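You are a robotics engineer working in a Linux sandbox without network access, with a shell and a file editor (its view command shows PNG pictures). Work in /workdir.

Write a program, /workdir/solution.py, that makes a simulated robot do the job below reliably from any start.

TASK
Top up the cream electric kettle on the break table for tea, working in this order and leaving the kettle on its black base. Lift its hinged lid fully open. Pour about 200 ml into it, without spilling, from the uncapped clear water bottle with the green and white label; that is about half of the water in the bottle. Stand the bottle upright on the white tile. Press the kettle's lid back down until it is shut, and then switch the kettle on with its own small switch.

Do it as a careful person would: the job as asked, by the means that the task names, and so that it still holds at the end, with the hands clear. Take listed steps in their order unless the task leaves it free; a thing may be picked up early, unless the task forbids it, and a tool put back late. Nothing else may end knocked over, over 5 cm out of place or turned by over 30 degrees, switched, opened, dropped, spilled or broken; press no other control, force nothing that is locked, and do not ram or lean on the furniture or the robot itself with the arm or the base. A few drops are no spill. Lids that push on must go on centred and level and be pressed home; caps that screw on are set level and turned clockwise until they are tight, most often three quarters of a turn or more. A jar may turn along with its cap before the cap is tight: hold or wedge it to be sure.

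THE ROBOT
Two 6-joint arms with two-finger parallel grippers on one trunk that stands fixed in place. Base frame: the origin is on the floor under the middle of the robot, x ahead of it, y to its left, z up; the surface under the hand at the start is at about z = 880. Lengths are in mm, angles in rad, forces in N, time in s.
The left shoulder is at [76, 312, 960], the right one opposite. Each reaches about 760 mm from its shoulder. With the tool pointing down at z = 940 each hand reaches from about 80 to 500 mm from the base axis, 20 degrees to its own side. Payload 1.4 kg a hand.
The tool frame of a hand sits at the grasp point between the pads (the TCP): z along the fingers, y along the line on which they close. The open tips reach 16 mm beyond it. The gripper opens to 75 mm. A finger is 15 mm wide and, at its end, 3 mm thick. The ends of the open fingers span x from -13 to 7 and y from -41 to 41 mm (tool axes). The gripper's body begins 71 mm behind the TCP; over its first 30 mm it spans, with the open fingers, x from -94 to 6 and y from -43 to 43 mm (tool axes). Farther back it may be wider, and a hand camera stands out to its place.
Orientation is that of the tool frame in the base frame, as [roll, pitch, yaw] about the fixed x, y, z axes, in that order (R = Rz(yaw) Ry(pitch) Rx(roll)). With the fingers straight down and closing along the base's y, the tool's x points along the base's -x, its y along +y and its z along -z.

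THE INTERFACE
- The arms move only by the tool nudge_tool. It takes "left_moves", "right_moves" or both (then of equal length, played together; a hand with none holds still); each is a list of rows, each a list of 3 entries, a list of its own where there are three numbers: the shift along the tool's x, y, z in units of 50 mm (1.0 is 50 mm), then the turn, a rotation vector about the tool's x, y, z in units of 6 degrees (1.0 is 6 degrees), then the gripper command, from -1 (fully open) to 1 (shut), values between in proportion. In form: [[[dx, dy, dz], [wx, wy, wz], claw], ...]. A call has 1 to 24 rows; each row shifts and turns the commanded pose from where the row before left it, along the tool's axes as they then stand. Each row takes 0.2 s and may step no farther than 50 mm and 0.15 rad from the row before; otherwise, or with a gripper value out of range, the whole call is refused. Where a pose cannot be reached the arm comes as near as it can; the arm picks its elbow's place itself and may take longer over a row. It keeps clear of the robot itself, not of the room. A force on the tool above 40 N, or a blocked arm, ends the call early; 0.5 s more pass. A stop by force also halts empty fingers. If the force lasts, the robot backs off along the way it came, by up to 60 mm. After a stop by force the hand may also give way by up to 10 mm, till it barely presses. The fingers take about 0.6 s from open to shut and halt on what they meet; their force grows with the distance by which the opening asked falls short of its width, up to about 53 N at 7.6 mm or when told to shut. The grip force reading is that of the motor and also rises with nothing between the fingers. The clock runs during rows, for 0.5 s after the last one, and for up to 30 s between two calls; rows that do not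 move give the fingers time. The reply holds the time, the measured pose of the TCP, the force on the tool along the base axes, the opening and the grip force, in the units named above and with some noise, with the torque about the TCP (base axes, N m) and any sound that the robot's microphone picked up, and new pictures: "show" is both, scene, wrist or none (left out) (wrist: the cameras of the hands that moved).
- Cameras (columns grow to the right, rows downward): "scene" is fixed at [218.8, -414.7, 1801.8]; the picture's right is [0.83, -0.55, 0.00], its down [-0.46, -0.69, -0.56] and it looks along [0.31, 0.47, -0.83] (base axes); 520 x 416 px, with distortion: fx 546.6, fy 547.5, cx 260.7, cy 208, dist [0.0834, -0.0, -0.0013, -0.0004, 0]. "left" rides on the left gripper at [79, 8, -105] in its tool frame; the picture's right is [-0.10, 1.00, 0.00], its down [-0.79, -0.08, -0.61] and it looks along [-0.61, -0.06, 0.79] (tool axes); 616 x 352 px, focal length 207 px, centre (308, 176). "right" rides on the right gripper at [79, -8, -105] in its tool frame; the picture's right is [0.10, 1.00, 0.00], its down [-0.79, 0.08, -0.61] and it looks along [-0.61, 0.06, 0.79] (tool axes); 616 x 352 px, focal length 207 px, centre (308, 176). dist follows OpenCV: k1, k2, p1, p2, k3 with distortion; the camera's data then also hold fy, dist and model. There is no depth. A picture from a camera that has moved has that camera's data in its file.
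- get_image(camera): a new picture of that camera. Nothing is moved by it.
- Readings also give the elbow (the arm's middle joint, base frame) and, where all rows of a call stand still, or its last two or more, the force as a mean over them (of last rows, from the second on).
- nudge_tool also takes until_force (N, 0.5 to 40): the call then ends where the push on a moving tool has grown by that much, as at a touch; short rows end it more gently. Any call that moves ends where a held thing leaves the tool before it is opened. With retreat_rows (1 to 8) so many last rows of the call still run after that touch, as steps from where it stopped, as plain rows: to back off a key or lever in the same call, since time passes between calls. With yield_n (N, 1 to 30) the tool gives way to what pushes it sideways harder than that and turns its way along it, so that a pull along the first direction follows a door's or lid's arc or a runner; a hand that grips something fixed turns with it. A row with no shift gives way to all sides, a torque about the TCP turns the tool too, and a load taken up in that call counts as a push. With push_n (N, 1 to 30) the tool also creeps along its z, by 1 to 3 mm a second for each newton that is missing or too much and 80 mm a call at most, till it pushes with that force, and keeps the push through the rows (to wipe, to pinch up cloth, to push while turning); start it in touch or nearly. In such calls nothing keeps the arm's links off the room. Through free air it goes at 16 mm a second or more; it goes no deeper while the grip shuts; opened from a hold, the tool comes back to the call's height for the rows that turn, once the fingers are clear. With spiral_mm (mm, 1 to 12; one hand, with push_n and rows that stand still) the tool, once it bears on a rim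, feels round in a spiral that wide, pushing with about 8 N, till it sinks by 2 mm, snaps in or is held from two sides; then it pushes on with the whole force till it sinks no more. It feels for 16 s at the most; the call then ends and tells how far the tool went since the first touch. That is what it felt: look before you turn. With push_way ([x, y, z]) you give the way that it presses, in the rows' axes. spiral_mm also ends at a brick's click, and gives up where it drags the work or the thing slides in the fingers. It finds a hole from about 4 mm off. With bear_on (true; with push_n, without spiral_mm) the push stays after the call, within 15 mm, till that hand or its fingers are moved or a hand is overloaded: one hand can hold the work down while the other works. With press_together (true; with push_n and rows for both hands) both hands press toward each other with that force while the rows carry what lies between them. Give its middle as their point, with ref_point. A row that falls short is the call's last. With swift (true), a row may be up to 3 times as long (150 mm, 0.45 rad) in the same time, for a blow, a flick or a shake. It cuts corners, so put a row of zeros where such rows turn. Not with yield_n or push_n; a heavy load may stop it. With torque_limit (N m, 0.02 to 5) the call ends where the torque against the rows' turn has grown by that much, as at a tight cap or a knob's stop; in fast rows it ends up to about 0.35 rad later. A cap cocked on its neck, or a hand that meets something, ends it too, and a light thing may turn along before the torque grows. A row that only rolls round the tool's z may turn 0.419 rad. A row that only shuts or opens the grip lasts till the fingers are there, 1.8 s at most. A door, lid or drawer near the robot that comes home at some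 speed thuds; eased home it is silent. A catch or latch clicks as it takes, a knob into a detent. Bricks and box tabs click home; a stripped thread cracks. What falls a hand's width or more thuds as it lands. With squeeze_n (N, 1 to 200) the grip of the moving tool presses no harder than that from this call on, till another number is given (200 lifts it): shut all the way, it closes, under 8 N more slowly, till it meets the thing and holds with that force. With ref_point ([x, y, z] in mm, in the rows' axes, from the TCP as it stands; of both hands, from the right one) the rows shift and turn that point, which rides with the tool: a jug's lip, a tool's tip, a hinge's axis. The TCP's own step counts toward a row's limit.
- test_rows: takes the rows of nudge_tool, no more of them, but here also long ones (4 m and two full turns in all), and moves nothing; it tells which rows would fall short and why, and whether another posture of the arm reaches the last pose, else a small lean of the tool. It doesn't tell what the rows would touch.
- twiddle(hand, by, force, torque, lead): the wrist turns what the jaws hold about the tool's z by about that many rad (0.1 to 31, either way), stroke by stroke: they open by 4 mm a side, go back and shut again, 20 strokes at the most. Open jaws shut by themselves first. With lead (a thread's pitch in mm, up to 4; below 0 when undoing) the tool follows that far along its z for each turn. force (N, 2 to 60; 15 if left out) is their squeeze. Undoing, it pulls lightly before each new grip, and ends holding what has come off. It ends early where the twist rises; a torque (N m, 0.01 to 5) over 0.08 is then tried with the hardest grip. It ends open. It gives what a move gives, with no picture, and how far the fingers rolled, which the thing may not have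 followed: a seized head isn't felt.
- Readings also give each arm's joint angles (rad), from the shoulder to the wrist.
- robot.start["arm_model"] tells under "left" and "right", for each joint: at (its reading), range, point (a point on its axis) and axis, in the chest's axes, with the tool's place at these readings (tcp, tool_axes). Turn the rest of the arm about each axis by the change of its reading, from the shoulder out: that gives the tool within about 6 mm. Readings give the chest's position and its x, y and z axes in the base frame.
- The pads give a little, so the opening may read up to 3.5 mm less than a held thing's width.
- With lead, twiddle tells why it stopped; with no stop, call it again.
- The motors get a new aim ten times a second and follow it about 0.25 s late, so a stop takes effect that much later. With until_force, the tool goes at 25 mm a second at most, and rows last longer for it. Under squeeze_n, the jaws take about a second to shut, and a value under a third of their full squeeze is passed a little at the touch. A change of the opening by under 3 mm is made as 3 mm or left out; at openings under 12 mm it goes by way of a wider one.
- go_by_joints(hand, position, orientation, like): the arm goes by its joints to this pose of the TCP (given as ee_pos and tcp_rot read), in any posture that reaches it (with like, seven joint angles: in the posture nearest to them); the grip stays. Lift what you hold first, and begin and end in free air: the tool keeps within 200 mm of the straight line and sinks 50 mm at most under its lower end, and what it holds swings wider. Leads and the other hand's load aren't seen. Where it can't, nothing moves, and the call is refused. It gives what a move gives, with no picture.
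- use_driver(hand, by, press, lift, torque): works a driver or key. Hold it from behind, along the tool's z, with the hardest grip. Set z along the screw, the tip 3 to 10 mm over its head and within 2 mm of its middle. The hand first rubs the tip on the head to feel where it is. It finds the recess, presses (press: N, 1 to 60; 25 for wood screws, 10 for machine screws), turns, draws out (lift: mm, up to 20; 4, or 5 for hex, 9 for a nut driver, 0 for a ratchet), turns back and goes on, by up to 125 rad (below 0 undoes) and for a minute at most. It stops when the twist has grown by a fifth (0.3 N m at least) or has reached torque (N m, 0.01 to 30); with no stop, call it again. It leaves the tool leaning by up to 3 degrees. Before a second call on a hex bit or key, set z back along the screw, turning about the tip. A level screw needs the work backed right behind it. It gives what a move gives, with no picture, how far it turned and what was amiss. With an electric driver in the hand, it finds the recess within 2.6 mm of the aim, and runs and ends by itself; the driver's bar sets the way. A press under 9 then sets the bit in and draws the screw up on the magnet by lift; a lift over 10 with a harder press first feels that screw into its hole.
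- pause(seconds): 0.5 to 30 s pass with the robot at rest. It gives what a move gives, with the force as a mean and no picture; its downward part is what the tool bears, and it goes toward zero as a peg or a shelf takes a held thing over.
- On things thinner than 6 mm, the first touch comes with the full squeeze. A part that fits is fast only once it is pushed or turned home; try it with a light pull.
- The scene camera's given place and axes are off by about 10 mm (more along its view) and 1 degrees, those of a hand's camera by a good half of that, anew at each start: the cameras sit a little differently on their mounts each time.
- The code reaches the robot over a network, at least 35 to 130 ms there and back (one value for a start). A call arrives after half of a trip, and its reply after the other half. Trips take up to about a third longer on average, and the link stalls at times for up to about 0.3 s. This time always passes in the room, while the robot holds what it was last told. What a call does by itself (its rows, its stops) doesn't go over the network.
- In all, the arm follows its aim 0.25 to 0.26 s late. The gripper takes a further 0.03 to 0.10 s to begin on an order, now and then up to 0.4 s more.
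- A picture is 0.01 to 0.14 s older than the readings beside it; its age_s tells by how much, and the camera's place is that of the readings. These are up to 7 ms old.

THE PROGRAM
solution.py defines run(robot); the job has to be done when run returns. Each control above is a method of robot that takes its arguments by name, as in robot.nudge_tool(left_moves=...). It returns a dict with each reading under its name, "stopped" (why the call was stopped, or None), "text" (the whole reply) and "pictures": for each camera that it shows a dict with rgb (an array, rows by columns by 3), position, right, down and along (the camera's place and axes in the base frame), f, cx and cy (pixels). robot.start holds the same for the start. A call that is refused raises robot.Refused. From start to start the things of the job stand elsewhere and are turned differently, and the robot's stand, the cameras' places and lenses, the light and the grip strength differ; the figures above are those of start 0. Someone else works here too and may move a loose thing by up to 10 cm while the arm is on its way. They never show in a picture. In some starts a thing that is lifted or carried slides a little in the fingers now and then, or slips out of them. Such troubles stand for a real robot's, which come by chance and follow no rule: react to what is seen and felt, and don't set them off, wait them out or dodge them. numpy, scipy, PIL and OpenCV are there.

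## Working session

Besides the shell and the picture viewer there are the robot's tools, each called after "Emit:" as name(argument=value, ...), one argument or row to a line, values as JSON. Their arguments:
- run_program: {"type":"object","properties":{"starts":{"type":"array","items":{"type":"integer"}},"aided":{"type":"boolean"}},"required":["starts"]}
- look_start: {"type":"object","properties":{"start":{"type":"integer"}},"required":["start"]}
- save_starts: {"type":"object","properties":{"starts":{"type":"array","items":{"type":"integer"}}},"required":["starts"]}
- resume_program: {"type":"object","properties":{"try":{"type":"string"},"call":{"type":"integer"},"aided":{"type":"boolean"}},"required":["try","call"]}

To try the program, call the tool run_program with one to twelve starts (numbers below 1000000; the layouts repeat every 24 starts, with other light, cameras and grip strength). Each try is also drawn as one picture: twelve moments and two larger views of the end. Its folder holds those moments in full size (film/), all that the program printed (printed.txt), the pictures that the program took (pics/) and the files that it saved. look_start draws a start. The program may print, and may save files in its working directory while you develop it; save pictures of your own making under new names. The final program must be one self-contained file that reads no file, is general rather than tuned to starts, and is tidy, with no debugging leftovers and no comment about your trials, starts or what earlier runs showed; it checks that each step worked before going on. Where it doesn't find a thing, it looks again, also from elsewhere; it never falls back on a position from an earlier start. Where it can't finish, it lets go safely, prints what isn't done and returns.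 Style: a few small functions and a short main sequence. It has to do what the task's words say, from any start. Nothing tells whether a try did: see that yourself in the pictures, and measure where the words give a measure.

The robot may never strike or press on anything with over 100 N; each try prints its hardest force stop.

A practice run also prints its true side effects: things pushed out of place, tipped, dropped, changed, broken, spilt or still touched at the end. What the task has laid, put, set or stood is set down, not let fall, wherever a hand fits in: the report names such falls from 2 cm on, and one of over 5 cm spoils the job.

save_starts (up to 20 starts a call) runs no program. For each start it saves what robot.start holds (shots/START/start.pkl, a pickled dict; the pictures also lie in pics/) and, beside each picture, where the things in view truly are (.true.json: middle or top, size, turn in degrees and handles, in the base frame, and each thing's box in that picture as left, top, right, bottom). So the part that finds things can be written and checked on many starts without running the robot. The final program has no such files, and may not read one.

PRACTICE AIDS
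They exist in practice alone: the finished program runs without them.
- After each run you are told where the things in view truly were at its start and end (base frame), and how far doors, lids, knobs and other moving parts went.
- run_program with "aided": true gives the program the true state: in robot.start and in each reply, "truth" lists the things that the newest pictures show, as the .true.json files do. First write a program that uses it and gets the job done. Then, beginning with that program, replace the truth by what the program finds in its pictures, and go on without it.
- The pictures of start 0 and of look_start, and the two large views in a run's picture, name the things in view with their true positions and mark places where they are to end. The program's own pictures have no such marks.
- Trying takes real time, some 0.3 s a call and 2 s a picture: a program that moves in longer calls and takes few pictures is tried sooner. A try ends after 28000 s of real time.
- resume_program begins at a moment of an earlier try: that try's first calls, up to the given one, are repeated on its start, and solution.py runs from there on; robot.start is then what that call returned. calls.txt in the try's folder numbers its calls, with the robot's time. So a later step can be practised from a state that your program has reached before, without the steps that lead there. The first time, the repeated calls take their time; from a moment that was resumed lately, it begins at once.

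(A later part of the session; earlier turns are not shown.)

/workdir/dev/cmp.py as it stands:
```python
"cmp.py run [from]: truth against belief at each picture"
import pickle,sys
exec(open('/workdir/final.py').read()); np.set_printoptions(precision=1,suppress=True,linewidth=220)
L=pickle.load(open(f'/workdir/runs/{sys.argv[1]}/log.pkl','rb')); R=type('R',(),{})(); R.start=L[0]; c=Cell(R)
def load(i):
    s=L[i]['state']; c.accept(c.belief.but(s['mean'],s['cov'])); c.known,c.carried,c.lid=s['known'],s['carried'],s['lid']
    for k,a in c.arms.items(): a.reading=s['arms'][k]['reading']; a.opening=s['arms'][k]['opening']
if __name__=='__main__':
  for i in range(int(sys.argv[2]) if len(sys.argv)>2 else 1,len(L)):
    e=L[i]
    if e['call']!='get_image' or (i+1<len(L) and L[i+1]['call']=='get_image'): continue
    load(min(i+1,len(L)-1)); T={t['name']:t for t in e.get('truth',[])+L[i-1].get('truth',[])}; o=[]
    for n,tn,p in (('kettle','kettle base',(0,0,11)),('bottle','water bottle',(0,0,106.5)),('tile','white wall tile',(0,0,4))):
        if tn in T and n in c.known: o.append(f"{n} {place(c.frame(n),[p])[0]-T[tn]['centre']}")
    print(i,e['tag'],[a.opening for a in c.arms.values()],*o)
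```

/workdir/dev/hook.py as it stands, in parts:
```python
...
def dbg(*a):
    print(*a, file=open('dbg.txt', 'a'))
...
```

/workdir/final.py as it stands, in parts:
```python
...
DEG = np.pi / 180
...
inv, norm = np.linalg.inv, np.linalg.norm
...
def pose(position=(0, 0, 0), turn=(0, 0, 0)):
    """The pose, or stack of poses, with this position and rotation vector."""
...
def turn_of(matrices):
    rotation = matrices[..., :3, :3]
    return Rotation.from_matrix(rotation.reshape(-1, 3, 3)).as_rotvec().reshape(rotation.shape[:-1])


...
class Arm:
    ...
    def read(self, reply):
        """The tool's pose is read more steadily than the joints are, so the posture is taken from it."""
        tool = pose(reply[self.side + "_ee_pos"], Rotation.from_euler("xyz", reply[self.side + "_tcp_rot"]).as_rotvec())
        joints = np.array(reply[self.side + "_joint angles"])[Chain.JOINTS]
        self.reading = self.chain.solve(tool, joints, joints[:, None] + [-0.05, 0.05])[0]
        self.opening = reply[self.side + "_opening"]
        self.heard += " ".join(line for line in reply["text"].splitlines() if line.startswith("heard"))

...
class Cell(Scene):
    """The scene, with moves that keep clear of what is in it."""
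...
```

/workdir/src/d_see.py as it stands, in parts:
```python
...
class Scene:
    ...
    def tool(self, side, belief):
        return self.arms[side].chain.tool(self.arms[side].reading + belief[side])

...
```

Emit:
run_program(
  starts=[0,12,2,3,4,5,6,10],
  aided=true,
)

```text
start 0: the program ran to its end; ended at 396 s after 231 calls; force stops 0; side effects: none; picture: runs/015_start0/film.png
truly, at the start (base frame, mm): kettle lid middle [721.0, -105.0, 1095.0], turned to -0.0 degrees (shut 0.0, open 82.0); water bottle middle [568.0, -82.0, 986.0], turned -78.0 degrees; kettle middle [720.0, -133.0, 994.0], turned -90.0 degrees; white wall tile middle [433.0, -68.0, 884.0], turned -130.0 degrees; kettle switch middle [623.0, -158.0, 918.0], turned to 0.0 degrees (shut 0.0, open 14.0); teaspoon middle [450.0, 520.0, 887.0], turned -170.0 degrees; enamel mug middle [440.0, 370.0, 920.0], turned -120.0 degrees; microwave door middle [328.0, -494.0, 1021.0], turned to 0.0 degrees (shut 0.0, open 100.0); enamel mug middle [440.0, 230.0, 920.0], turned -180.0 degrees; kettle base middle [720.0, -102.0, 891.0], turned -90.0 degrees; dish towel middle [613.0, 447.0, 881.0], its own corners [[543.0, 551.0, 881.0], [537.0, 354.0, 881.0], [675.0, 346.0, 881.0], [682.0, 543.0, 881.0]], 100% lying open; ham sandwich middle [600.0, 580.0, 898.0]; microwave cord middle [785.0, -330.0, 909.0]; paper cup middle [620.0, 150.0, 936.0], turned -180.0 degrees
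truly, at the end (base frame, mm): kettle lid middle [721.0, -106.0, 1095.0], turned to -0.0 degrees (shut 0.0, open 82.0); water bottle middle [431.0, -70.0, 994.0], turned -72.0 degrees; kettle middle [721.0, -134.0, 994.0], turned -90.0 degrees; white wall tile middle [433.0, -68.0, 884.0], turned -130.0 degrees; kettle switch middle [625.0, -158.0, 908.0], turned to 14.0 degrees (shut 0.0, open 14.0); enamel mug middle [440.0, 230.0, 920.0], turned -180.0 degrees; microwave door middle [328.0, -494.0, 1021.0], turned to 0.0 degrees (shut 0.0, open 100.0); enamel mug middle [440.0, 370.0, 920.0], turned -120.0 degrees; paper cup middle [620.0, 150.0, 936.0], turned -180.0 degrees
truly, parts that move: kettle lid turns from 0 (shut) to 82 (open) degrees: -0 at the start, -0 to 82 on the way, -0 at the end; kettle switch turns from 0 (shut) to 14 (open) degrees: 0 at the start, 0 to 14 on the way, 14 at the end; microwave door turns from 0 (shut) to 100 (open) degrees: 0 at the start, 0 to 0 on the way, 0 at the end; microwave turntable turns from 0 (shut) to 90 (open) degrees: 0 at the start, 0 to 0 on the way, 0 at the end; radio tuning knob turns from 0 (shut) to 270 (open) degrees: 0 at the start, 0 to 0 on the way, 0 at the end; radio volume knob turns from 0 (shut) to 270 (open) degrees: 0 at the start, 0 to 0 on the way, 0 at the end
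Done: about 201 ml poured, the lid is shut and the kettle is on.

start 12: the program ran to its end; ended at 221 s after 135 calls; force stops 0; side effects: none; picture: runs/015_start12/film.png
truly, at the start (base frame, mm): kettle lid middle [721.0, -155.0, 1095.0], turned to -0.0 degrees (shut 0.0, open 82.0); water bottle middle [582.0, 1.0, 986.0], turned -70.0 degrees; kettle middle [720.0, -183.0, 994.0], turned -90.0 degrees; white wall tile middle [512.0, -184.0, 884.0], turned -173.0 degrees; kettle switch middle [623.0, -208.0, 918.0], turned to 0.0 degrees (shut 0.0, open 14.0); enamel mug middle [440.0, 320.0, 920.0], turned -120.0 degrees; enamel mug middle [440.0, 180.0, 920.0], turned -180.0 degrees; teaspoon middle [450.0, 470.0, 887.0], turned -170.0 degrees; kettle base middle [720.0, -152.0, 891.0], turned -90.0 degrees; microwave door middle [328.0, -544.0, 1021.0], turned to 0.0 degrees (shut 0.0, open 100.0); microwave cord middle [785.0, -380.0, 909.0]; dish towel middle [613.0, 397.0, 881.0], its own corners [[543.0, 501.0, 881.0], [537.0, 304.0, 881.0], [675.0, 296.0, 881.0], [682.0, 493.0, 881.0]], 100% lying open; paper cup middle [620.0, 100.0, 936.0], turned -180.0 degrees; microwave plug middle [878.0, -330.0, 1050.0], turned -90.0 degrees; ham sandwich middle [600.0, 530.0, 898.0]; kettle cord middle [849.0, -94.0, 919.0]
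truly, at the end (base frame, mm): kettle lid middle [720.0, -206.0, 1152.0], turned to 82.0 degrees (shut 0.0, open 82.0); water bottle middle [575.0, -6.0, 986.0], turned -72.0 degrees; kettle middle [720.0, -184.0, 994.0], turned -90.0 degrees; white wall tile middle [512.0, -184.0, 884.0], turned -173.0 degrees; kettle switch middle [623.0, -208.0, 918.0], turned to 0.0 degrees (shut 0.0, open 14.0); enamel mug middle [440.0, 180.0, 920.0], turned -180.0 degrees; enamel mug middle [440.0, 320.0, 920.0], turned -120.0 degrees; microwave door middle [328.0, -544.0, 1021.0], turned to 0.0 degrees (shut 0.0, open 100.0); paper cup middle [620.0, 100.0, 936.0], turned -180.0 degrees; teaspoon middle [450.0, 470.0, 887.0], turned -170.0 degrees
truly, parts that move: kettle lid turns from 0 (shut) to 82 (open) degrees: -0 at the start, -0 to 82 on the way, 82 at the end; kettle switch turns from 0 (shut) to 14 (open) degrees: 0 at the start, 0 to 0 on the way, 0 at the end; microwave door turns from 0 (shut) to 100 (open) degrees: 0 at the start, 0 to 0 on the way, 0 at the end; radio tuning knob turns from 0 (shut) to 270 (open) degrees: 0 at the start, 0 to 0 on the way, 0 at the end; radio volume knob turns from 0 (shut) to 270 (open) degrees: 0 at the start, 0 to 0 on the way, 0 at the end
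Stopped, as the right arm stopped early: stopped in row 7 (right hand): the arm was blocked; the commanded pose is now the measured one. Not done: pour the water; stand the bottle on the tile; shut the lid; switch the kettle on.

start 2: the program ran to its end; ended at 371 s after 225 calls; force stops 0; side effects: none; picture: runs/015_start2/film.png
truly, at the start (base frame, mm): kettle lid middle [771.0, -205.0, 1095.0], turned to -0.0 degrees (shut 0.0, open 82.0); water bottle middle [623.0, -99.0, 986.0], turned -51.0 degrees; kettle middle [770.0, -233.0, 994.0], turned -90.0 degrees; white wall tile middle [456.0, -112.0, 884.0], turned -39.0 degrees; kettle switch middle [673.0, -258.0, 918.0], turned to 0.0 degrees (shut 0.0, open 14.0); enamel mug middle [490.0, 270.0, 920.0], turned -120.0 degrees; teaspoon middle [500.0, 420.0, 887.0], turned -170.0 degrees; enamel mug middle [490.0, 130.0, 920.0], turned -180.0 degrees; microwave door middle [378.0, -594.0, 1021.0], turned to 0.0 degrees (shut 0.0, open 100.0); dish towel middle [663.0, 347.0, 881.0], its own corners [[593.0, 451.0, 881.0], [587.0, 254.0, 881.0], [725.0, 246.0, 881.0], [732.0, 443.0, 881.0]], 100% lying open; ham sandwich middle [650.0, 480.0, 898.0]; paper cup middle [670.0, 50.0, 936.0], turned -180.0 degrees
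truly, at the end (base frame, mm): kettle lid middle [772.0, -205.0, 1095.0], turned to -0.0 degrees (shut 0.0, open 82.0); water bottle middle [455.0, -114.0, 994.0], turned -63.0 degrees; kettle middle [771.0, -233.0, 994.0], turned -91.0 degrees; white wall tile middle [456.0, -112.0, 884.0], turned -39.0 degrees; kettle switch middle [675.0, -256.0, 908.0], turned to 14.0 degrees (shut 0.0, open 14.0); enamel mug middle [490.0, 130.0, 920.0], turned -180.0 degrees; enamel mug middle [490.0, 270.0, 920.0], turned -120.0 degrees; teaspoon middle [500.0, 420.0, 887.0], turned -170.0 degrees
truly, parts that move: kettle lid turns from 0 (shut) to 82 (open) degrees: -0 at the start, -0 to 82 on the way, -0 at the end; kettle switch turns from 0 (shut) to 14 (open) degrees: 0 at the start, 0 to 14 on the way, 14 at the end; microwave door turns from 0 (shut) to 100 (open) degrees: 0 at the start, 0 to 0 on the way, 0 at the end; radio tuning knob turns from 0 (shut) to 270 (open) degrees: 0 at the start, 0 to 0 on the way, 0 at the end; radio volume knob turns from 0 (shut) to 270 (open) degrees: 0 at the start, 0 to 0 on the way, 0 at the end
Done: about 202 ml poured, the lid is shut and the kettle is on.

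start 3: the program ran to its end; ended at 198 s after 111 calls; force stops 0; side effects: water tipped; water is still touched; picture: runs/015_start3/film.png
truly, at the start (base frame, mm): kettle lid middle [771.0, -205.0, 1095.0], turned to -0.0 degrees (shut 0.0, open 82.0); water bottle middle [646.0, -54.0, 986.0], turned -36.0 degrees; kettle middle [770.0, -233.0, 994.0], turned -90.0 degrees; white wall tile middle [489.0, -120.0, 884.0], turned 138.0 degrees; kettle switch middle [673.0, -258.0, 918.0], turned to 0.0 degrees (shut 0.0, open 14.0); enamel mug middle [490.0, 270.0, 920.0], turned -120.0 degrees; teaspoon middle [500.0, 420.0, 887.0], turned -170.0 degrees; enamel mug middle [490.0, 130.0, 920.0], turned -180.0 degrees; microwave door middle [378.0, -594.0, 1021.0], turned to 0.0 degrees (shut 0.0, open 100.0); dish towel middle [663.0, 347.0, 881.0], its own corners [[593.0, 451.0, 881.0], [587.0, 254.0, 881.0], [725.0, 246.0, 881.0], [732.0, 443.0, 881.0]], 100% lying open; ham sandwich middle [650.0, 480.0, 898.0]; paper cup middle [670.0, 50.0, 936.0], turned -180.0 degrees
truly, at the end (base frame, mm): kettle lid middle [771.0, -255.0, 1152.0], turned to 81.9 degrees (shut 0.0, open 82.0); water bottle middle [705.0, -101.0, 1089.0], turned -95.0 degrees; kettle middle [770.0, -234.0, 994.0], turned -90.0 degrees; white wall tile middle [489.0, -120.0, 884.0], turned 138.0 degrees; kettle switch middle [674.0, -258.0, 918.0], turned to 0.0 degrees (shut 0.0, open 14.0); kettle plug middle [928.0, -110.0, 1050.0], turned -90.0 degrees; paper cup middle [670.0, 50.0, 936.0], turned -180.0 degrees; kettle base middle [770.0, -202.0, 891.0], turned -90.0 degrees; kettle cord middle [899.0, -144.0, 919.0]; lid middle [830.0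, 70.0, 886.0], turned -180.0 degrees; enamel mug middle [490.0, 130.0, 920.0], turned -180.0 degrees; enamel mug middle [490.0, 270.0, 920.0], turned -120.0 degrees; radio tuning knob middle [791.0, 251.0, 936.0], turned to 0.0 degrees (shut 0.0, open 270.0); microwave cord middle [835.0, -430.0, 909.0]; teaspoon middle [500.0, 420.0, 887.0], turned -170.0 degrees; radio volume knob middle [791.0, 298.0, 936.0], turned to 0.0 degrees (shut 0.0, open 270.0)
truly, parts that move: kettle lid turns from 0 (shut) to 82 (open) degrees: -0 at the start, -0 to 82 on the way, 81.9 at the end; kettle switch turns from 0 (shut) to 14 (open) degrees: 0 at the start, 0 to 0 on the way, 0 at the end; microwave door turns from 0 (shut) to 100 (open) degrees: 0 at the start, 0 to 0 on the way, 0 at the end; radio tuning knob turns from 0 (shut) to 270 (open) degrees: 0 at the start, 0 to 0 on the way, 0 at the end; radio volume knob turns from 0 (shut) to 270 (open) degrees: 0 at the start, 0 to 0 on the way, 0 at the end
Stopped, as no clear way for the right arm. Not done: pour the water; stand the bottle on the tile; shut the lid; switch the kettle on.

start 4: the program ran to its end; ended at 372 s after 224 calls; force stops 0; side effects: none; picture: runs/015_start4/film.png
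truly, at the start (base frame, mm): kettle lid middle [721.0, -205.0, 1095.0], turned to -0.0 degrees (shut 0.0, open 82.0); water bottle middle [540.0, -171.0, 986.0], turned -142.0 degrees; kettle middle [720.0, -233.0, 994.0], turned -90.0 degrees; white wall tile middle [361.0, -157.0, 884.0], turned 116.0 degrees; kettle switch middle [623.0, -258.0, 918.0], turned to 0.0 degrees (shut 0.0, open 14.0); enamel mug middle [440.0, 270.0, 920.0], turned -120.0 degrees; teaspoon middle [450.0, 420.0, 887.0], turned -170.0 degrees; enamel mug middle [440.0, 130.0, 920.0], turned -180.0 degrees; kettle base middle [720.0, -202.0, 891.0], turned -90.0 degrees; microwave door middle [328.0, -594.0, 1021.0], turned to 0.0 degrees (shut 0.0, open 100.0); microwave cord middle [785.0, -430.0, 909.0]; dish towel middle [613.0, 347.0, 881.0], its own corners [[543.0, 451.0, 881.0], [537.0, 254.0, 881.0], [675.0, 246.0, 881.0], [682.0, 443.0, 881.0]], 100% lying open; paper cup middle [620.0, 50.0, 936.0], turned -180.0 degrees; microwave plug middle [878.0, -380.0, 1050.0], turned -90.0 degrees; kettle cord middle [849.0, -144.0, 919.0]; kettle plug middle [878.0, -110.0, 1050.0], turned -90.0 degrees
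truly, at the end (base frame, mm): kettle lid middle [722.0, -205.0, 1095.0], turned to -0.0 degrees (shut 0.0, open 82.0); water bottle middle [363.0, -158.0, 994.0], turned -127.0 degrees; kettle middle [721.0, -233.0, 994.0], turned -91.0 degrees; white wall tile middle [361.0, -157.0, 884.0], turned 116.0 degrees; kettle switch middle [625.0, -255.0, 909.0], turned to 14.0 degrees (shut 0.0, open 14.0); enamel mug middle [440.0, 130.0, 920.0], turned -180.0 degrees; enamel mug middle [440.0, 270.0, 920.0], turned -120.0 degrees; teaspoon middle [450.0, 420.0, 887.0], turned -170.0 degrees
truly, parts that move: kettle lid turns from 0 (shut) to 82 (open) degrees: -0 at the start, -0 to 82 on the way, -0 at the end; kettle switch turns from 0 (shut) to 14 (open) degrees: 0 at the start, 0 to 14 on the way, 14 at the end; microwave door turns from 0 (shut) to 100 (open) degrees: 0 at the start, 0 to 0 on the way, 0 at the end; radio tuning knob turns from 0 (shut) to 270 (open) degrees: 0 at the start, 0 to 0 on the way, 0 at the end; radio volume knob turns from 0 (shut) to 270 (open) degrees: 0 at the start, 0 to 0 on the way, 0 at the end
Done: about 202 ml poured, the lid is shut and the kettle is on.

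start 5: the program ran to its end; ended at 385 s after 226 calls; force stops 0; side effects: water broken; picture: runs/015_start5/film.png
truly, at the start (base frame, mm): kettle lid middle [721.0, -155.0, 1095.0], turned to -0.0 degrees (shut 0.0, open 82.0); water bottle middle [429.0, 54.0, 986.0], turned -151.0 degrees; kettle middle [720.0, -183.0, 994.0], turned -90.0 degrees; white wall tile middle [383.0, -143.0, 884.0], turned 95.0 degrees; kettle switch middle [623.0, -208.0, 918.0], turned to 0.0 degrees (shut 0.0, open 14.0); teaspoon middle [450.0, 470.0, 887.0], turned -170.0 degrees; enamel mug middle [440.0, 320.0, 920.0], turned -120.0 degrees; microwave door middle [328.0, -544.0, 1021.0], turned to 0.0 degrees (shut 0.0, open 100.0); kettle base middle [720.0, -152.0, 891.0], turned -90.0 degrees; microwave cord middle [785.0, -380.0, 909.0]; enamel mug middle [440.0, 180.0, 920.0], turned -180.0 degrees; microwave plug middle [878.0, -330.0, 1050.0], turned -90.0 degrees; ham sandwich middle [600.0, 530.0, 898.0]; dish towel middle [613.0, 397.0, 881.0], its own corners [[543.0, 501.0, 881.0], [537.0, 304.0, 881.0], [675.0, 296.0, 881.0], [682.0, 493.0, 881.0]], 100% lying open; kettle cord middle [849.0, -94.0, 919.0]; paper cup middle [620.0, 100.0, 936.0], turned -180.0 degrees
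truly, at the end (base frame, mm): kettle lid middle [721.0, -156.0, 1095.0], turned to -0.0 degrees (shut 0.0, open 82.0); water bottle middle [391.0, -148.0, 994.0], turned -173.0 degrees; kettle middle [721.0, -183.0, 994.0], turned -90.0 degrees; white wall tile middle [383.0, -143.0, 884.0], turned 95.0 degrees; kettle switch middle [625.0, -207.0, 908.0], turned to 14.0 degrees (shut 0.0, open 14.0); enamel mug middle [440.0, 180.0, 920.0], turned -180.0 degrees; enamel mug middle [440.0, 320.0, 920.0], turned -120.0 degrees; microwave door middle [328.0, -544.0, 1021.0], turned to 0.0 degrees (shut 0.0, open 100.0); paper cup middle [620.0, 100.0, 936.0], turned -180.0 degrees; teaspoon middle [450.0, 470.0, 887.0], turned -170.0 degrees
truly, parts that move: kettle lid turns from 0 (shut) to 82 (open) degrees: -0 at the start, -0 to 82 on the way, -0 at the end; kettle switch turns from 0 (shut) to 14 (open) degrees: 0 at the start, 0 to 14 on the way, 14 at the end; microwave door turns from 0 (shut) to 100 (open) degrees: 0 at the start, 0 to 0 on the way, 0 at the end; radio tuning knob turns from 0 (shut) to 270 (open) degrees: 0 at the start, 0 to 0 on the way, 0 at the end; radio volume knob turns from 0 (shut) to 270 (open) degrees: 0 at the start, 0 to 0 on the way, 0 at the end
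Done: about 198 ml poured, the lid is shut and the kettle is on.

start 6: the program ran to its end; ended at 465 s after 261 calls; force stops 0; side effects: none; picture: runs/015_start6/film.png
truly, at the start (base frame, mm): kettle lid middle [721.0, -155.0, 1095.0], turned to -0.0 degrees (shut 0.0, open 82.0); water bottle middle [564.0, -112.0, 986.0], turned 53.0 degrees; kettle middle [720.0, -183.0, 994.0], turned -90.0 degrees; white wall tile middle [426.0, -196.0, 884.0], turned 99.0 degrees; kettle switch middle [623.0, -208.0, 918.0], turned to 0.0 degrees (shut 0.0, open 14.0); enamel mug middle [440.0, 320.0, 920.0], turned -120.0 degrees; enamel mug middle [440.0, 180.0, 920.0], turned -180.0 degrees; teaspoon middle [450.0, 470.0, 887.0], turned -170.0 degrees; microwave door middle [328.0, -544.0, 1021.0], turned to 0.0 degrees (shut 0.0, open 100.0); kettle base middle [720.0, -152.0, 891.0], turned -90.0 degrees; microwave cord middle [785.0, -380.0, 909.0]; dish towel middle [613.0, 397.0, 881.0], its own corners [[543.0, 501.0, 881.0], [537.0, 304.0, 881.0], [675.0, 296.0, 881.0], [682.0, 493.0, 881.0]], 100% lying open; microwave plug middle [878.0, -330.0, 1050.0], turned -90.0 degrees; paper cup middle [620.0, 100.0, 936.0], turned -180.0 degrees; ham sandwich middle [600.0, 530.0, 898.0]; kettle cord middle [849.0, -94.0, 919.0]
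truly, at the end (base frame, mm): kettle lid middle [722.0, -154.0, 1095.0], turned to -0.0 degrees (shut 0.0, open 82.0); water bottle middle [428.0, -204.0, 994.0], turned 47.0 degrees; kettle middle [721.0, -182.0, 994.0], turned -91.0 degrees; white wall tile middle [426.0, -196.0, 884.0], turned 99.0 degrees; kettle switch middle [624.0, -203.0, 909.0], turned to 14.0 degrees (shut 0.0, open 14.0); enamel mug middle [440.0, 180.0, 920.0], turned -180.0 degrees; enamel mug middle [440.0, 320.0, 920.0], turned -120.0 degrees; microwave door middle [328.0, -544.0, 1021.0], turned to 0.0 degrees (shut 0.0, open 100.0); paper cup middle [620.0, 100.0, 936.0], turned -180.0 degrees; teaspoon middle [450.0, 470.0, 887.0], turned -170.0 degrees
truly, parts that move: kettle lid turns from 0 (shut) to 82 (open) degrees: -0 at the start, -0 to 82 on the way, -0 at the end; kettle switch turns from 0 (shut) to 14 (open) degrees: 0 at the start, 0 to 14 on the way, 14 at the end; microwave door turns from 0 (shut) to 100 (open) degrees: 0 at the start, 0 to 0 on the way, 0 at the end; radio tuning knob turns from 0 (shut) to 270 (open) degrees: 0 at the start, 0 to 0 on the way, 0 at the end; radio volume knob turns from 0 (shut) to 270 (open) degrees: 0 at the start, 0 to 0 on the way, 0 at the end
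Done: about 210 ml poured, the lid is shut and the kettle is on.

start 10: the program ran to its end; ended at 386 s after 230 calls; force stops 0; side effects: water broken; picture: runs/015_start10/film.png
truly, at the start (base frame, mm): kettle lid middle [721.0, -155.0, 1095.0], turned to -0.0 degrees (shut 0.0, open 82.0); water bottle middle [567.0, 1.0, 986.0], turned -67.0 degrees; kettle middle [720.0, -183.0, 994.0], turned -90.0 degrees; white wall tile middle [522.0, -161.0, 884.0], turned -113.0 degrees; kettle switch middle [623.0, -208.0, 918.0], turned to 0.0 degrees (shut 0.0, open 14.0); teaspoon middle [450.0, 470.0, 887.0], turned -170.0 degrees; enamel mug middle [440.0, 320.0, 920.0], turned -120.0 degrees; microwave door middle [328.0, -544.0, 1021.0], turned to 0.0 degrees (shut 0.0, open 100.0); kettle base middle [720.0, -152.0, 891.0], turned -90.0 degrees; microwave cord middle [785.0, -380.0, 909.0]; enamel mug middle [440.0, 180.0, 920.0], turned -180.0 degrees; microwave plug middle [878.0, -330.0, 1050.0], turned -90.0 degrees; ham sandwich middle [600.0, 530.0, 898.0]; dish towel middle [613.0, 397.0, 881.0], its own corners [[543.0, 501.0, 881.0], [537.0, 304.0, 881.0], [675.0, 296.0, 881.0], [682.0, 493.0, 881.0]], 100% lying open; kettle cord middle [849.0, -94.0, 919.0]; paper cup middle [620.0, 100.0, 936.0], turned -180.0 degrees
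truly, at the end (base frame, mm): kettle lid middle [721.0, -156.0, 1095.0], turned to -0.0 degrees (shut 0.0, open 82.0); water bottle middle [517.0, -164.0, 994.0], turned -100.0 degrees; kettle middle [720.0, -184.0, 994.0], turned -90.0 degrees; white wall tile middle [522.0, -161.0, 884.0], turned -113.0 degrees; kettle switch middle [625.0, -207.0, 909.0], turned to 14.0 degrees (shut 0.0, open 14.0); enamel mug middle [440.0, 180.0, 920.0], turned -180.0 degrees; enamel mug middle [440.0, 320.0, 920.0], turned -120.0 degrees; microwave door middle [328.0, -544.0, 1021.0], turned to 0.0 degrees (shut 0.0, open 100.0); paper cup middle [620.0, 100.0, 936.0], turned -180.0 degrees
truly, parts that move: kettle lid turns from 0 (shut) to 82 (open) degrees: -0 at the start, -0 to 82 on the way, -0 at the end; kettle switch turns from 0 (shut) to 14 (open) degrees: 0 at the start, 0 to 14 on the way, 14 at the end; microwave door turns from 0 (shut) to 100 (open) degrees: 0 at the start, 0 to 0 on the way, 0 at the end; radio tuning knob turns from 0 (shut) to 270 (open) degrees: 0 at the start, 0 to 0 on the way, 0 at the end; radio volume knob turns from 0 (shut) to 270 (open) degrees: 0 at the start, 0 to 0 on the way, 0 at the end
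Done: about 195 ml poured, the lid is shut and the kettle is on.
```

```bash
cd /workdir; cat > dev/summ.py <<'E'
"summ.py runprefix: one compact summary for each try"
import pickle,sys,glob,re,numpy as np
for d in sorted(glob.glob(f'/workdir/runs/{sys.argv[1]}*')):
    L=pickle.load(open(d+'/log.pkl','rb')); t=open(d+'/dbg.txt').read()
    held=[(e[s+'_opening'],e[s+'_gripper_force'],s[0]) for e in L[1:] if 'bottle' in e['state']['carried'] and 't' in e for s in [e['state']['carried']['bottle'][0]]]
    h=np.array([x[:2] for x in held]) if held else np.zeros((1,2))
    print(d.split('/')[-1],'arm',''.join(sorted({x[2] for x in held})),'open %.1f..%.1f force med %.0f max %.0f'%(h[:,0].min(),h[:,0].max(),np.median(h[:,1]),h[:,1].max()),
      'w',re.findall(r'weigh (\S+)',t),'tilt',re.findall(r'asked (\S+)',t),'match',min(re.findall(r'track_bottle (\S+)',t),default=0),'clicks',len(re.findall('click',t)),
      'minclear',min(map(int,re.findall(r'\] min (\S+)',t))), re.findall(r'end real \d+',t))
    for l in t.split('\n'):
        if l.startswith(('TROUBLE','REFUSED','Traceback')) or 'heard' in l and 'click' not in l: print('     ',l[:130])
E
python3 dev/summ.py 015; python3 dev/summ.py 014_start1 | head -1; grep -il "broken" runs/*/printed.txt | head
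```

```text
015_start0 arm r open 57.1..57.6 force med 50 max 53 w ['414', '301', '213'] tilt ['84.7', '88.7'] match 0.92 clicks 2 minclear 5 ['end real 769']
015_start10 arm r open 52.6..52.8 force med 54 max 55 w ['408', '281', '213'] tilt ['85.0', '88.3'] match 0.83 clicks 2 minclear 10 ['end real 776']
         >> 67 heard: crack
015_start12 arm r open 54.4..55.0 force med 48 max 49 w [] tilt [] match 0 clicks 0 minclear -18 ['end real 174']
      TROUBLE 50 the right arm stopped early: stopped in row 7 (right hand): the arm was blocked; the commanded pose is now the measured
      TROUBLE 87 the right arm stopped early: stopped in row 18 (right hand): the arm was blocked; the commanded pose is now the measure
      TROUBLE 89 the right arm stopped early: stopped in row 7 (right hand): the arm was blocked; the commanded pose is now the measured
      TROUBLE 125 the right arm stopped early: stopped in row 19 (right hand): the arm was blocked; the commanded pose is now the measur
      TROUBLE 127 the right arm stopped early: stopped in row 7 (right hand): the arm was blocked; the commanded pose is now the measure
015_start2 arm r open 57.2..57.2 force med 54 max 54 w ['415', '283', '213'] tilt ['84.7', '87.8'] match 0.93 clicks 2 minclear 12 ['end real 751']
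015_start3 arm r open 56.5..56.6 force med 56 max 56 w ['413'] tilt [] match 0.82 clicks 0 minclear 9 ['end real 255']
      TROUBLE 104 the right arm stopped early: stopped in row 20 (right hand): the arm was blocked; the commanded pose is now the measur
      TROUBLE 105 the right arm stopped early: stopped in row 17 (right hand): the arm was blocked; the commanded pose is now the measur
      TROUBLE 106 no clear way for the right arm
      TROUBLE 107 no clear way for the right arm
      TROUBLE 108 no clear way for the right arm
      TROUBLE 109 no clear way for the right arm
      TROUBLE 110 no clear way for the right arm
      TROUBLE 111 no clear way for the right arm
      TROUBLE 112 no clear way for the right arm
015_start4 arm r open 57.0..57.0 force med 55 max 57 w ['424', '302', '222'] tilt ['84.2', '87.8'] match 0.93 clicks 2 minclear 0 ['end real 772']
015_start5 arm r open 52.6..52.6 force med 54 max 55 w ['420', '308', '222'] tilt ['84.4', '88.5'] match 0.74 clicks 2 minclear 12 ['end real 770']
         >> 67 heard: crack
015_start6 arm r open 58.3..58.5 force med 49 max 50 w ['412', '301', '202'] tilt ['84.8', '88.9'] match 0.93 clicks 3 minclear 12 ['end real 820']
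      TROUBLE 52 the lid is not seen open
014_start1 arm r open 58.4..75.2 force med 55 max 56 w ['418', '297', '216'] tilt ['84.5', '88.1'] match 0.96 clicks 2 minclear 12 ['end real 575']
```

```bash
cd /workdir; grep -v "fit " runs/015_start12/dbg.txt | sed -n '/swing_lid/,/TROUBLE 89/p' | cut -c1-150 | grep -v "route l\|find \|survey"; echo; grep -v "fit " runs/015_start3/dbg.txt | sed -n '/take_bottle/,/TROUBLE 106/p' | cut -c1-150; echo; grep -B14 -A3 "TROUBLE 52" runs/015_start6/dbg.txt | cut -c1-150
```

```text
== swing_lid call 33 real 55
  32 route r to [ 611. -118. 1146.] q [0.52, 0.43, 1.37, -0.15, 2.38, 0.06] clear [145.5  47.4] min 47
  36 set_grip 44.2
  37 follow r p [ 669. -142. 1127.] err [-3.4 -0.2  6. ] rot [ 0.3 -0.5 -0.1]
  38 settle r p [ 672. -140. 1121.] err [-0.   0.9 -0.1] rot [ 0.1 -0.2 -0.1]
  39 follow r p [ 693. -147. 1116.] err [-0.2  0.9  2.3] rot [ 0.3 -0.4 -0. ]
  43 settle r p [ 694. -148. 1108.] err [ 1.5  0.  -5.8] rot [-0.3  0.3  0.2]
  44 set_grip 22.7
  47 follow r p [ 694. -233. 1169.] err [ 3.4  4.2 -1.4] rot [-1.9 -1.   1. ]
  48 follow r p [ 694. -232. 1169.] err [ 0.2  1.  -0.2] rot [-0.  -0.3  0.1]
STOPPED stopped in row 7 (right hand): the arm was blocked; the commanded pose is now the measured one
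TROUBLE 50 the right arm stopped early: stopped in row 7 (right hand): the arm was blocked; the commanded pose is now the measured one
== let_go call 50 real 84
  53 route r to [ 270. -170. 1185.] q [0.66, -0.26, 1.27, 1.45, 1.8, 0.27] clear [-17.6 165. ] min -18
  58 route r to [ 280. -170. 1190.] q [0.68, -0.41, 1.47, 1.21, 1.86, 0.23] clear [165.3 163.5] min 163
  64 route r to [ 270. -170. 1185.] q [0.66, -0.26, 1.27, 1.45, 1.8, 0.27] clear [162.7 164.7] min 163
  68 lid_angle 82
  70 lid_angle 82
== pour call 71 real 101
  72 lid_angle 82
== take_bottle call 73 real 102
  73 set_grip 74.9
  73 route r to [ 526.  -83. 1011.] q [0.17, 0.36, 1.9, -0.43, 0.57, -0.22] clear [148.4  35.6] min 36
  78 follow r p [537. -52. 994.] err [-2.4 -2.1  1.9] rot [-0.1  0.   0.2]
  79 settle r p [539. -51. 991.] err [-0.4 -0.6 -0.9] rot [-0.3  0.   0.2]
  82 follow r p [562.   1. 995.] err [ 1.6 -0.2  3.4] rot [ 0.4 -1.1  0. ]
  83 settle r p [561.   1. 992.] err [ 0.3 -0.5 -0.2] rot [0.1 0.  0.1]
  84 set_grip 55.0
STOPPED stopped in row 18 (right hand): the arm was blocked; the commanded pose is now the measured one
TROUBLE 87 the right arm stopped early: stopped in row 18 (right hand): the arm was blocked; the commanded pose is now the measured one
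== let_go call 87 real 120
== put_back call 87 real 120
== set_down call 88 real 121
STOPPED stopped in row 7 (right hand): the arm was blocked; the commanded pose is now the measured one
TROUBLE 89 the right arm stopped early: stopped in row 7 (right hand): the arm was blocked; the commanded pose is now the measured one

== take_bottle call 55 real 94
  55 set_grip 75.0
  55 route r to [ 596. -133. 1009.] q [0.06, 0.54, 1.64, -0.35, 0.56, -0.22] clear [204.3  34.4] min 34
  60 find bottle True [636.3 -56.4 880.2] [0. 0. 0.]
  61 follow r p [ 609. -103.  992.] err [-3.6 -1.7  1.8] rot [-0.1  0.1  0. ]
  63 settle r p [ 612. -101.  990.] err [-0.3  0.1  0.2] rot [-0.  -0.1 -0.1]
  66 follow r p [640. -52. 994.] err [1.3 0.1 4.1] rot [-0.1 -1.   0.3]
  68 settle r p [640. -52. 992.] err [1.3 0.6 2. ] rot [ 0.2 -0.  -0.1]
  69 set_grip 56.6
  71 follow r p [ 640.  -52. 1011.] err [  1.6   0.8 -23.9] rot [-0.3  2.  -0. ]
  73 track_bottle 0.99 slid [-0.1 -0.  -0.1] [-0.   0.2 -0.1]
  73 route r to [ 683.  -83. 1125.] q [0.33, 0.64, 1.05, 0.02, 1.57, -0.0] clear [ 8.8 41.3] min 9
  96 weigh 413
  98 track_bottle 0.82 slid [-4.   0.1 -4.6] [ 0.4  5.7 -1.4]
  98 lid_angle 82
== tip_bottle call 99 real 139
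  99 follow r p [ 703.  -96. 1151.] err [-2.7  0.5  2.4] rot [-0.3  0.1 -0.1]
  101 track_bottle 0.83 slid [-6.   0.1 -7. ] [-0.1  8.7 -6. ]
  102 follow r p [ 706. -102. 1160.] err [-0.7  0.7  0.3] rot [-0.4  0.4 -0. ]
STOPPED stopped in row 20 (right hand): the arm was blocked; the commanded pose is now the measured one
TROUBLE 104 the right arm stopped early: stopped in row 20 (right hand): the arm was blocked; the commanded pose is now the measured one
STOPPED stopped in row 17 (right hand): the arm was blocked; the commanded pose is now the measured one
TROUBLE 105 the right arm stopped early: stopped in row 17 (right hand): the arm was blocked; the commanded pose is now the measured one
== let_go call 105 real 230
== put_back call 105 real 230
TROUBLE 106 no clear way for the right arm

  38 settle r p [ 697. -147. 1119.] err [ 0.6 -0.7 -0.2] rot [ 0.  -0.2 -0.1]
  39 follow r p [ 717. -141. 1114.] err [-0.7  0.1  0.5] rot [0.  0.  0.1]
  39 settle r p [ 717. -141. 1114.] err [-0.7  0.1  0.5] rot [0.  0.  0.1]
  40 set_grip 22.8
  43 follow r p [ 719. -218. 1171.] err [ 1.5 12.8  0.3] rot [-0.5  0.2  1.4]
  44 follow r p [ 719. -216. 1172.] err [-0.4  1.8  0.4] rot [0.  0.  0.2]
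   >> 45 heard: click
  45 set_grip 40.3
  46 follow r p [ 636. -243. 1142.] err [ 4.6  2.3 -8. ] rot [-0.2  1.  -0.3]
  46 route r to [ 270. -170. 1185.] q [0.66, -0.26, 1.27, 1.45, 1.8, 0.27] clear [ 12.1 162.5] min 12
      fit kettle lr  0.55 [ 718.  -153.1  879.8] [-0.  -0.  -0.2]
      fit kettle lr r2 0.03 [ 718.  -153.1  879.8] [-0.  -0.  -0.2]
      fit kettle lr r2 0.48 [ 718.  -153.2  879.8] [-0.  -0.  -0.2]
  51 lid_angle 0
TROUBLE 52 the lid is not seen open
== let_go call 52 real 92
  52 route l to [ 270.  170. 1185.] q [0.57, -0.28, 1.29, 1.42, 1.6, 0.03] clear [208.5 207.7] min 208
  55 route r to [ 270. -170. 1185.] q [0.66, -0.26, 1.27, 1.45, 1.8, 0.27] clear [163.5 162. ] min 162
```

```bash
cd /workdir; cat > dev/calls.py <<'E'
"calls.py run from to [thing]: command against reading for the right or left arm"
import sys; args=sys.argv[:]; __name__='x'; exec(open('/workdir/dev/cmp.py').read())
name=args[4] if len(args)>4 else 'water bottle'
for i in range(int(args[2]),int(args[3])+1):
    e=L[i]
    if e['call']=='get_image': continue
    s='left' if 'left_moves' in e['kw'] or e['kw'].get('hand')=='left' else 'right'; a=c.arms[s]; n=L[min(i+1,len(L)-1)]['state']['arms'][s]
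    T=[t for t in e.get('truth',[]) if t['name']==name]
    print(i,e['call'][:5],'t%.0f'%e['t'],'S' if e['stopped'] else '','p',np.round(e[s+'_ee_pos']).astype(int),'cmd-p',(a.chain.tool(n['command'])[:3,3]-e[s+'_ee_pos']).round().astype(int),'dq',(n['command']-n['reading'])/DEG,'F',np.round(e[s+'_ft_force']).astype(int),'o',e[s+'_opening'],
          *[[v for k,v in t.items() if k in('centre','tilt','angle','at','value','turned_to','position')] for t in T])
E
python3 - <<'E'
import pickle
L=pickle.load(open('/workdir/runs/015_start6/log.pkl','rb')); print([t for t in L[44]['truth'] if t['name']=='kettle lid'])
E
python3 dev/calls.py 015_start12 39 50 'kettle lid'; python3 dev/calls.py 015_start12 83 89; python3 dev/calls.py 015_start3 68 76;  python3 dev/calls.py 015_start3 96 105
```

```text
[{'name': 'kettle lid', 'centre': [720.0, -197.0, 1150.0], 'handles': [[720.0, -215.0, 1173.0]], 'moves': 'turns', 'axis': [1.0, -0.01, 0.0], 'pivot': [720.0, -213.0, 1095.0], 'now': 73.8, 'shut_open': [0.0, 82.0]}]
39 nudge t67  p [ 688 -135 1170] cmd-p [ 3 -1 -7] dq [-0.2  0.7 -0.3  0.3 -0.3 -0.2] F [-7 -3 -2] o 44.2 [[721.0, -155.0, 1095.0]]
40 nudge t69  p [ 688 -135 1170] cmd-p [ 3 -1 -9] dq [-0.3  0.4  0.6 -0.1 -0.5 -0.3] F [0 1 1] o 44.2 [[721.0, -155.0, 1095.0]]
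41 nudge t70  p [ 690 -135 1165] cmd-p [ 1 -2 -6] dq [-0.2  0.1  0.8 -0.4 -0.2 -0.4] F [2 1 1] o 44.2 [[721.0, -155.0, 1095.0]]
42 nudge t71  p [ 689 -135 1164] cmd-p [ 0 -2 -3] dq [-0.2 -0.1  0.8 -0.6 -0.2 -0.5] F [2 1 2] o 44.2 [[721.0, -155.0, 1095.0]]
43 nudge t72  p [ 690 -136 1162] cmd-p [-1 -2  2] dq [-0.1 -0.4  0.3  0.1  0.1 -0.2] F [4 2 2] o 44.2 [[721.0, -155.0, 1095.0]]
44 nudge t76  p [ 690 -136 1162] cmd-p [-1 -1  1] dq [-0.1 -0.4  0.3  0.2 -0.1  0.1] F [-2 -1  0] o 22.7 [[721.0, -156.0, 1095.0]]
45 nudge t80  p [ 695 -154 1202] cmd-p [-3 -2 -1] dq [-0.2 -0.6 -0.   2.  -0.4  0.5] F [7 2 3] o 22.7 [[720.0, -163.0, 1122.0]]
46 nudge t85  p [ 697 -187 1226] cmd-p [-4 -3 -2] dq [-0.3 -0.7  0.4  1.7 -0.5  0.4] F [8 3 4] o 22.7 [[720.0, -182.0, 1144.0]]
47 nudge t89  p [ 694 -223 1229] cmd-p [-2 -6 -3] dq [-0.5 -0.7  1.   1.  -0.1  1.6] F [6 2 2] o 22.7 [[720.0, -206.0, 1152.0]]
48 nudge t91  p [ 694 -222 1229] cmd-p [ 0 -1  0] dq [-0.1  0.1 -0.4  0.6 -0.   0. ] F [3 2 1] o 22.7 [[720.0, -206.0, 1152.0]]
49 nudge t94 S p [ 694 -222 1229] cmd-p [0 0 0] dq [ 0.  0.  0. -0.  0.  0.] F [-1  0  0] o 39.7 [[720.0, -206.0, 1152.0]]
50 go_by t94  p [ 286  157 1185] cmd-p [0 0 0] dq [ 0.1  0.  -0.1  0.   0.2  0.2] F [-3  2 -7] o 74.9 [[720.0, -206.0, 1152.0]]
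83 nudge t138  p [ 564   23 1036] cmd-p [ 0  2 -4] dq [ 0.3  0.4 -0.2  0.4  0.6  0.3] F [-4 -3 -1] o 74.9 [[582.0, 1.0, 986.0], 0]
84 nudge t140  p [ 563   24 1036] cmd-p [ 1  1 -4] dq [ 0.2  0.4 -0.2  0.5  0.7 -0.1] F [-2 -1  0] o 55.0 [[583.0, 1.0, 987.0], 0]
86 nudge t145 S p [ 563   22 1039] cmd-p [ 1  2 37] dq [ 0.  -1.6 -1.2 -3.8 -0.8  0.2] F [ 0  0 -2] o 55.0 [[579.0, -2.0, 990.0], 7]
87 go_by t146  p [ 563   22 1041] cmd-p [ 1  3 35] dq [ 0.  -1.5 -1.1 -3.7 -0.8  0.2] F [ 4  1 -4] o 55.0 [[579.0, -2.0, 990.0], 7]
88 nudge t148 S p [ 565   21 1038] cmd-p [ 1  2 39] dq [ 0.  -1.6 -1.2 -4.  -0.6  0.1] F [-3 -2 -2] o 55.0 [[583.0, -1.0, 987.0], 2]
89 go_by t149  p [ 565   21 1037] cmd-p [0 0 0] dq [-0.  -0.  -0.1  0.1 -0.2 -0.1] F [-1 -1  0] o 55.0 [[583.0, -1.0, 987.0], 2]
68 nudge t129  p [ 638  -48 1010] cmd-p [ -1   1 -10] dq [ 0.1  0.7  0.5 -0.1 -0.1  0.1] F [1 0 3] o 75.0 [[646.0, -54.0, 986.0], 0]
69 nudge t131  p [ 637  -48 1009] cmd-p [ 0  1 -9] dq [ 0.   0.8  0.2 -0.   0.   0.1] F [-2  0  1] o 56.6 [[646.0, -54.0, 987.0], 0]
71 nudge t136  p [ 638  -48 1029] cmd-p [ 0  2 56] dq [ 0.1 -2.9 -2.  -3.2 -0.6  0.3] F [ 0  0 -6] o 56.6 [[647.0, -54.0, 1002.0], 2]
74 nudge t143  p [ 678  -73 1150] cmd-p [ 1 -2 51] dq [-0.3 -0.9 -2.2 -5.3 -0.2  0.3] F [-2  0 -5] o 56.6 [[680.0, -74.0, 1121.0], 1]
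75 go_by t144  p [ 678  -72 1150] cmd-p [ 1 -3 51] dq [-0.3 -1.  -1.9 -5.5 -0.2  0.3] F [-10  -3  -8] o 56.6 [[680.0, -74.0, 1120.0], 1]
76 go_by t145  p [ 678  -74 1147] cmd-p [ 1 -2 48] dq [-0.2 -1.  -2.1 -4.4 -0.   0. ] F [-4 -1 -4] o 56.6 [[680.0, -75.0, 1118.0], 1]
96 go_by t162  p [ 681  -75 1153] cmd-p [-2  0 48] dq [ 0.  -1.3 -1.6 -4.8  0.  -0.1] F [-9 -1 -7] o 56.6 [[683.0, -76.0, 1123.0], 0]
99 nudge t167  p [ 699  -96 1175] cmd-p [-5 -1 49] dq [-0.2 -1.2 -1.6 -5.4 -0.5  1.8] F [-5  0 -6] o 56.6 [[704.0, -91.0, 1148.0], 49]
102 nudge t173  p [ 698 -100 1184] cmd-p [-10  -2  49] dq [-0.1 -1.8 -0.7 -5.7 -0.3  2.4] F [ 5  1 -2] o 56.6 [[705.0, -93.0, 1159.0], 72]
103 nudge t178 S p [ 702  -99 1144] cmd-p [-6  0 45] dq [ 0.  -1.7 -1.2 -4.1 -0.5  1.9] F [ 1  0 -2] o 56.6 [[707.0, -93.0, 1122.0], 78]
104 nudge t182 S p [ 704 -102 1116] cmd-p [-3  2 45] dq [ 0.  -1.7 -1.2 -4.  -0.5  1.5] F [ 1  0 -2] o 56.6 [[706.0, -101.0, 1091.0], 51]
105 go_by t183  p [ 703 -103 1114] cmd-p [-2  2 46] dq [ 0.  -1.6 -1.1 -4.8 -0.6  1.6] F [-2 -1 -5] o 56.6 [[705.0, -101.0, 1089.0], 51]
```

```bash
cd /workdir; export OMP_NUM_THREADS=1 OPENBLAS_NUM_THREADS=1; cat > /tmp/blk.py <<'E'
import pickle,sys,glob,re
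exec(open('/workdir/final.py').read()); np.set_printoptions(precision=1,suppress=True,linewidth=220)
rows=[]
for d in sorted(glob.glob('/workdir/runs/01[45]_*')):
    L=pickle.load(open(d+'/log.pkl','rb')); R=type('R',(),{})(); R.start=L[0]; c=Cell(R)
    for i,e in enumerate(L[1:-1],1):
        if e['call']!='nudge_tool': continue
        s='left' if 'left_moves' in e['kw'] else 'right'; a=c.arms[s]; st=e['state']['arms'][s]; T=a.chain.tool(st['command']); mv=e['kw'][s+'_moves']
        for m in mv: T=T@pose(np.array(m[0])*50,np.array(m[1])*6*DEG)
        a.read(e); P=a.chain.tool(a.reading); B=a.chain.tool(a.reading+st['errors'])
        rows.append((d[14:],i,len(mv),re.findall(r'row (\d+)',e['stopped'] or ''),norm((T-P)[:3,3]),norm((T-B)[:3,3]),norm(turn_of(T@inv(P)))/DEG,norm(turn_of(T@inv(B)))/DEG,(T-P)[:3,3],(T-B)[:3,3]))
print('stopped'); [print(*r[:4],np.array(r[4:8]),*r[8:]) for r in rows if r[3]]
for k in (4,5):
    print('largest not stopped',k); [print(*r[:4],np.array(r[4:8]),*r[8:]) for r in sorted([r for r in rows if not r[3]],key=lambda r:-r[k])[:8]]
E
python3 /tmp/blk.py; python3 - <<'E'
import pickle
L=pickle.load(open('/workdir/runs/015_start12/log.pkl','rb')); print(L[49]['text'][-700:])
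E
```

```text
stopped
014_start0 64 20 ['18'] [13.9 15.1  2.   2.1] [ 0.3  1.4 13.8] [  2.2 -14.9  -0.6]
014_start0 75 5 ['5'] [78.7 92.3 13.2 15.9] [-13.4  -1.9 -77.5] [-10.1 -17.6 -90.1]
014_start0 86 5 ['5'] [77.8 91.5 12.9 15.7] [-13.6  -0.8 -76.6] [-10.1 -17.2 -89.3]
014_start0 97 5 ['5'] [78.3 92.1 12.8 15.6] [-13.7  -1.1 -77.1] [-10.3 -17.4 -89.8]
014_start0 108 5 ['5'] [81.5 95.1 13.5 16.3] [-14.3  -0.4 -80.2] [-11.  -16.3 -93. ]
014_start0 119 5 ['5'] [81.2 94.5 13.5 16.3] [-14.6   0.7 -79.8] [-11.3 -15.4 -92.5]
014_start0 130 5 ['5'] [80.4 94.1 13.2 16. ] [-12.9  -0.5 -79.4] [ -9.4 -17.2 -92.1]
015_start12 49 7 ['7'] [ 1.5 60.7  0.3 10.9] [ 0.1 -1.5  0.2] [-0.2  8.8 60.1]
015_start12 86 18 ['18'] [ 78.  123.5  12.7  22.6] [-0.7  3.8 77.9] [  4.6  26.4 120.5]
015_start12 88 7 ['7'] [49.7 96.9  9.1 19. ] [-1.2  3.2 49.6] [ 2.3 25.2 93.6]
015_start12 124 19 ['19'] [ 80.3 126.7  12.7  22.6] [ 0.1  3.1 80.2] [  4.   23.9 124.4]
015_start12 126 7 ['7'] [50.3 98.3  9.1 19. ] [ 0.9  1.9 50.3] [ 2.8 22.  95.7]
015_start3 103 20 ['20'] [ 86.7 111.6  13.6  18.7] [-13.2  -3.   85.6] [-18.8  -0.1 110. ]
015_start3 104 17 ['17'] [106.7 131.7  15.   20.2] [-13.9   4.6 105.7] [-15.8   8.1 130.5]
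largest not stopped 4
015_start2 69 21 [] [64.1 70.3  9.4 10.7] [ 5.5  1.4 63.8] [-0.1  6.5 70. ]
015_start10 69 20 [] [63.3 59.   9.1  9. ] [ 5.8  3.9 62.9] [ 3.2 -0.2 58.9]
014_start0 107 9 [] [62.8 76.9 10.2 13.1] [ -9.6  -0.7 -62. ] [ -6.6 -16.6 -74.8]
014_start0 129 9 [] [61.6 75.8  9.8 12.7] [ -8.6  -0.1 -61. ] [ -5.4 -16.9 -73.7]
014_start0 118 9 [] [60.8 74.8  9.6 12.4] [ -8.9  -0.1 -60.2] [ -5.9 -16.2 -72.8]
015_start0 71 20 [] [60.6 49.   9.3  6.7] [ 7.9  3.3 60. ] [  8.4 -14.6  46. ]
014_start0 140 9 [] [60.6 74.8  9.7 12.6] [ -9.2  -0.6 -59.9] [ -6.2 -17.1 -72.5]
014_start0 74 9 [] [59.3 73.5  9.8 12.6] [ -9.2  -1.5 -58.6] [ -6.1 -17.3 -71.2]
largest not stopped 5
014_start0 107 9 [] [62.8 76.9 10.2 13.1] [ -9.6  -0.7 -62. ] [ -6.6 -16.6 -74.8]
014_start0 129 9 [] [61.6 75.8  9.8 12.7] [ -8.6  -0.1 -61. ] [ -5.4 -16.9 -73.7]
015_start3 102 21 [] [49.9 75.   7.7 12.9] [-9.8 -1.6 48.9] [-17.1   1.   73.1]
014_start0 118 9 [] [60.8 74.8  9.6 12.4] [ -8.9  -0.1 -60.2] [ -5.9 -16.2 -72.8]
014_start0 140 9 [] [60.6 74.8  9.7 12.6] [ -9.2  -0.6 -59.9] [ -6.2 -17.1 -72.5]
015_start3 99 19 [] [49.2 73.6  7.9 13.1] [-5.4 -0.6 48.9] [-9.1 -0.  73.1]
014_start0 74 9 [] [59.3 73.5  9.8 12.6] [ -9.2  -1.5 -58.6] [ -6.1 -17.3 -71.2]
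015_start3 71 18 [] [56.  73.4  8.  13.8] [ 0.1  2.  55.9] [-2.   5.7 73.2]
ft_joint angles: [0.565, -0.258, 0.0, 1.304, 1.337, 1.597, 0.096]
left_elbow: [20.0, 325.0, 1215.0]
right_ee_pos: [693.5, -221.6, 1229.1]
right_tcp_rot: [1.62, 0.057, 1.579]
right_ft_force: [-0.6, 0.1, 0.1]
right_mean force: [0.9, 0.44, 0.35]
right_moment: [0.0, -0.04, 0.0]
right_opening: 39.7
right_gripper_force: 0.1
right_joint angles: [0.072, 0.508, 0.0, 1.093, 0.019, 1.637, 1.517]
right_elbow: [207.9, -289.1, 1191.1]
right joints allow a turn about the tool's z of: [0.524, -3.491]
chest position: [-0.2, -0.1, 960.1]
chest axes: [[1.0, 0.0, 0.0], [0.0, 1.0, 0.0], [0.0, 0.0, 1.0]]
stops so far: 1
stopped in row 7 (right hand): the arm was blocked; the commanded pose is now the measured one
```

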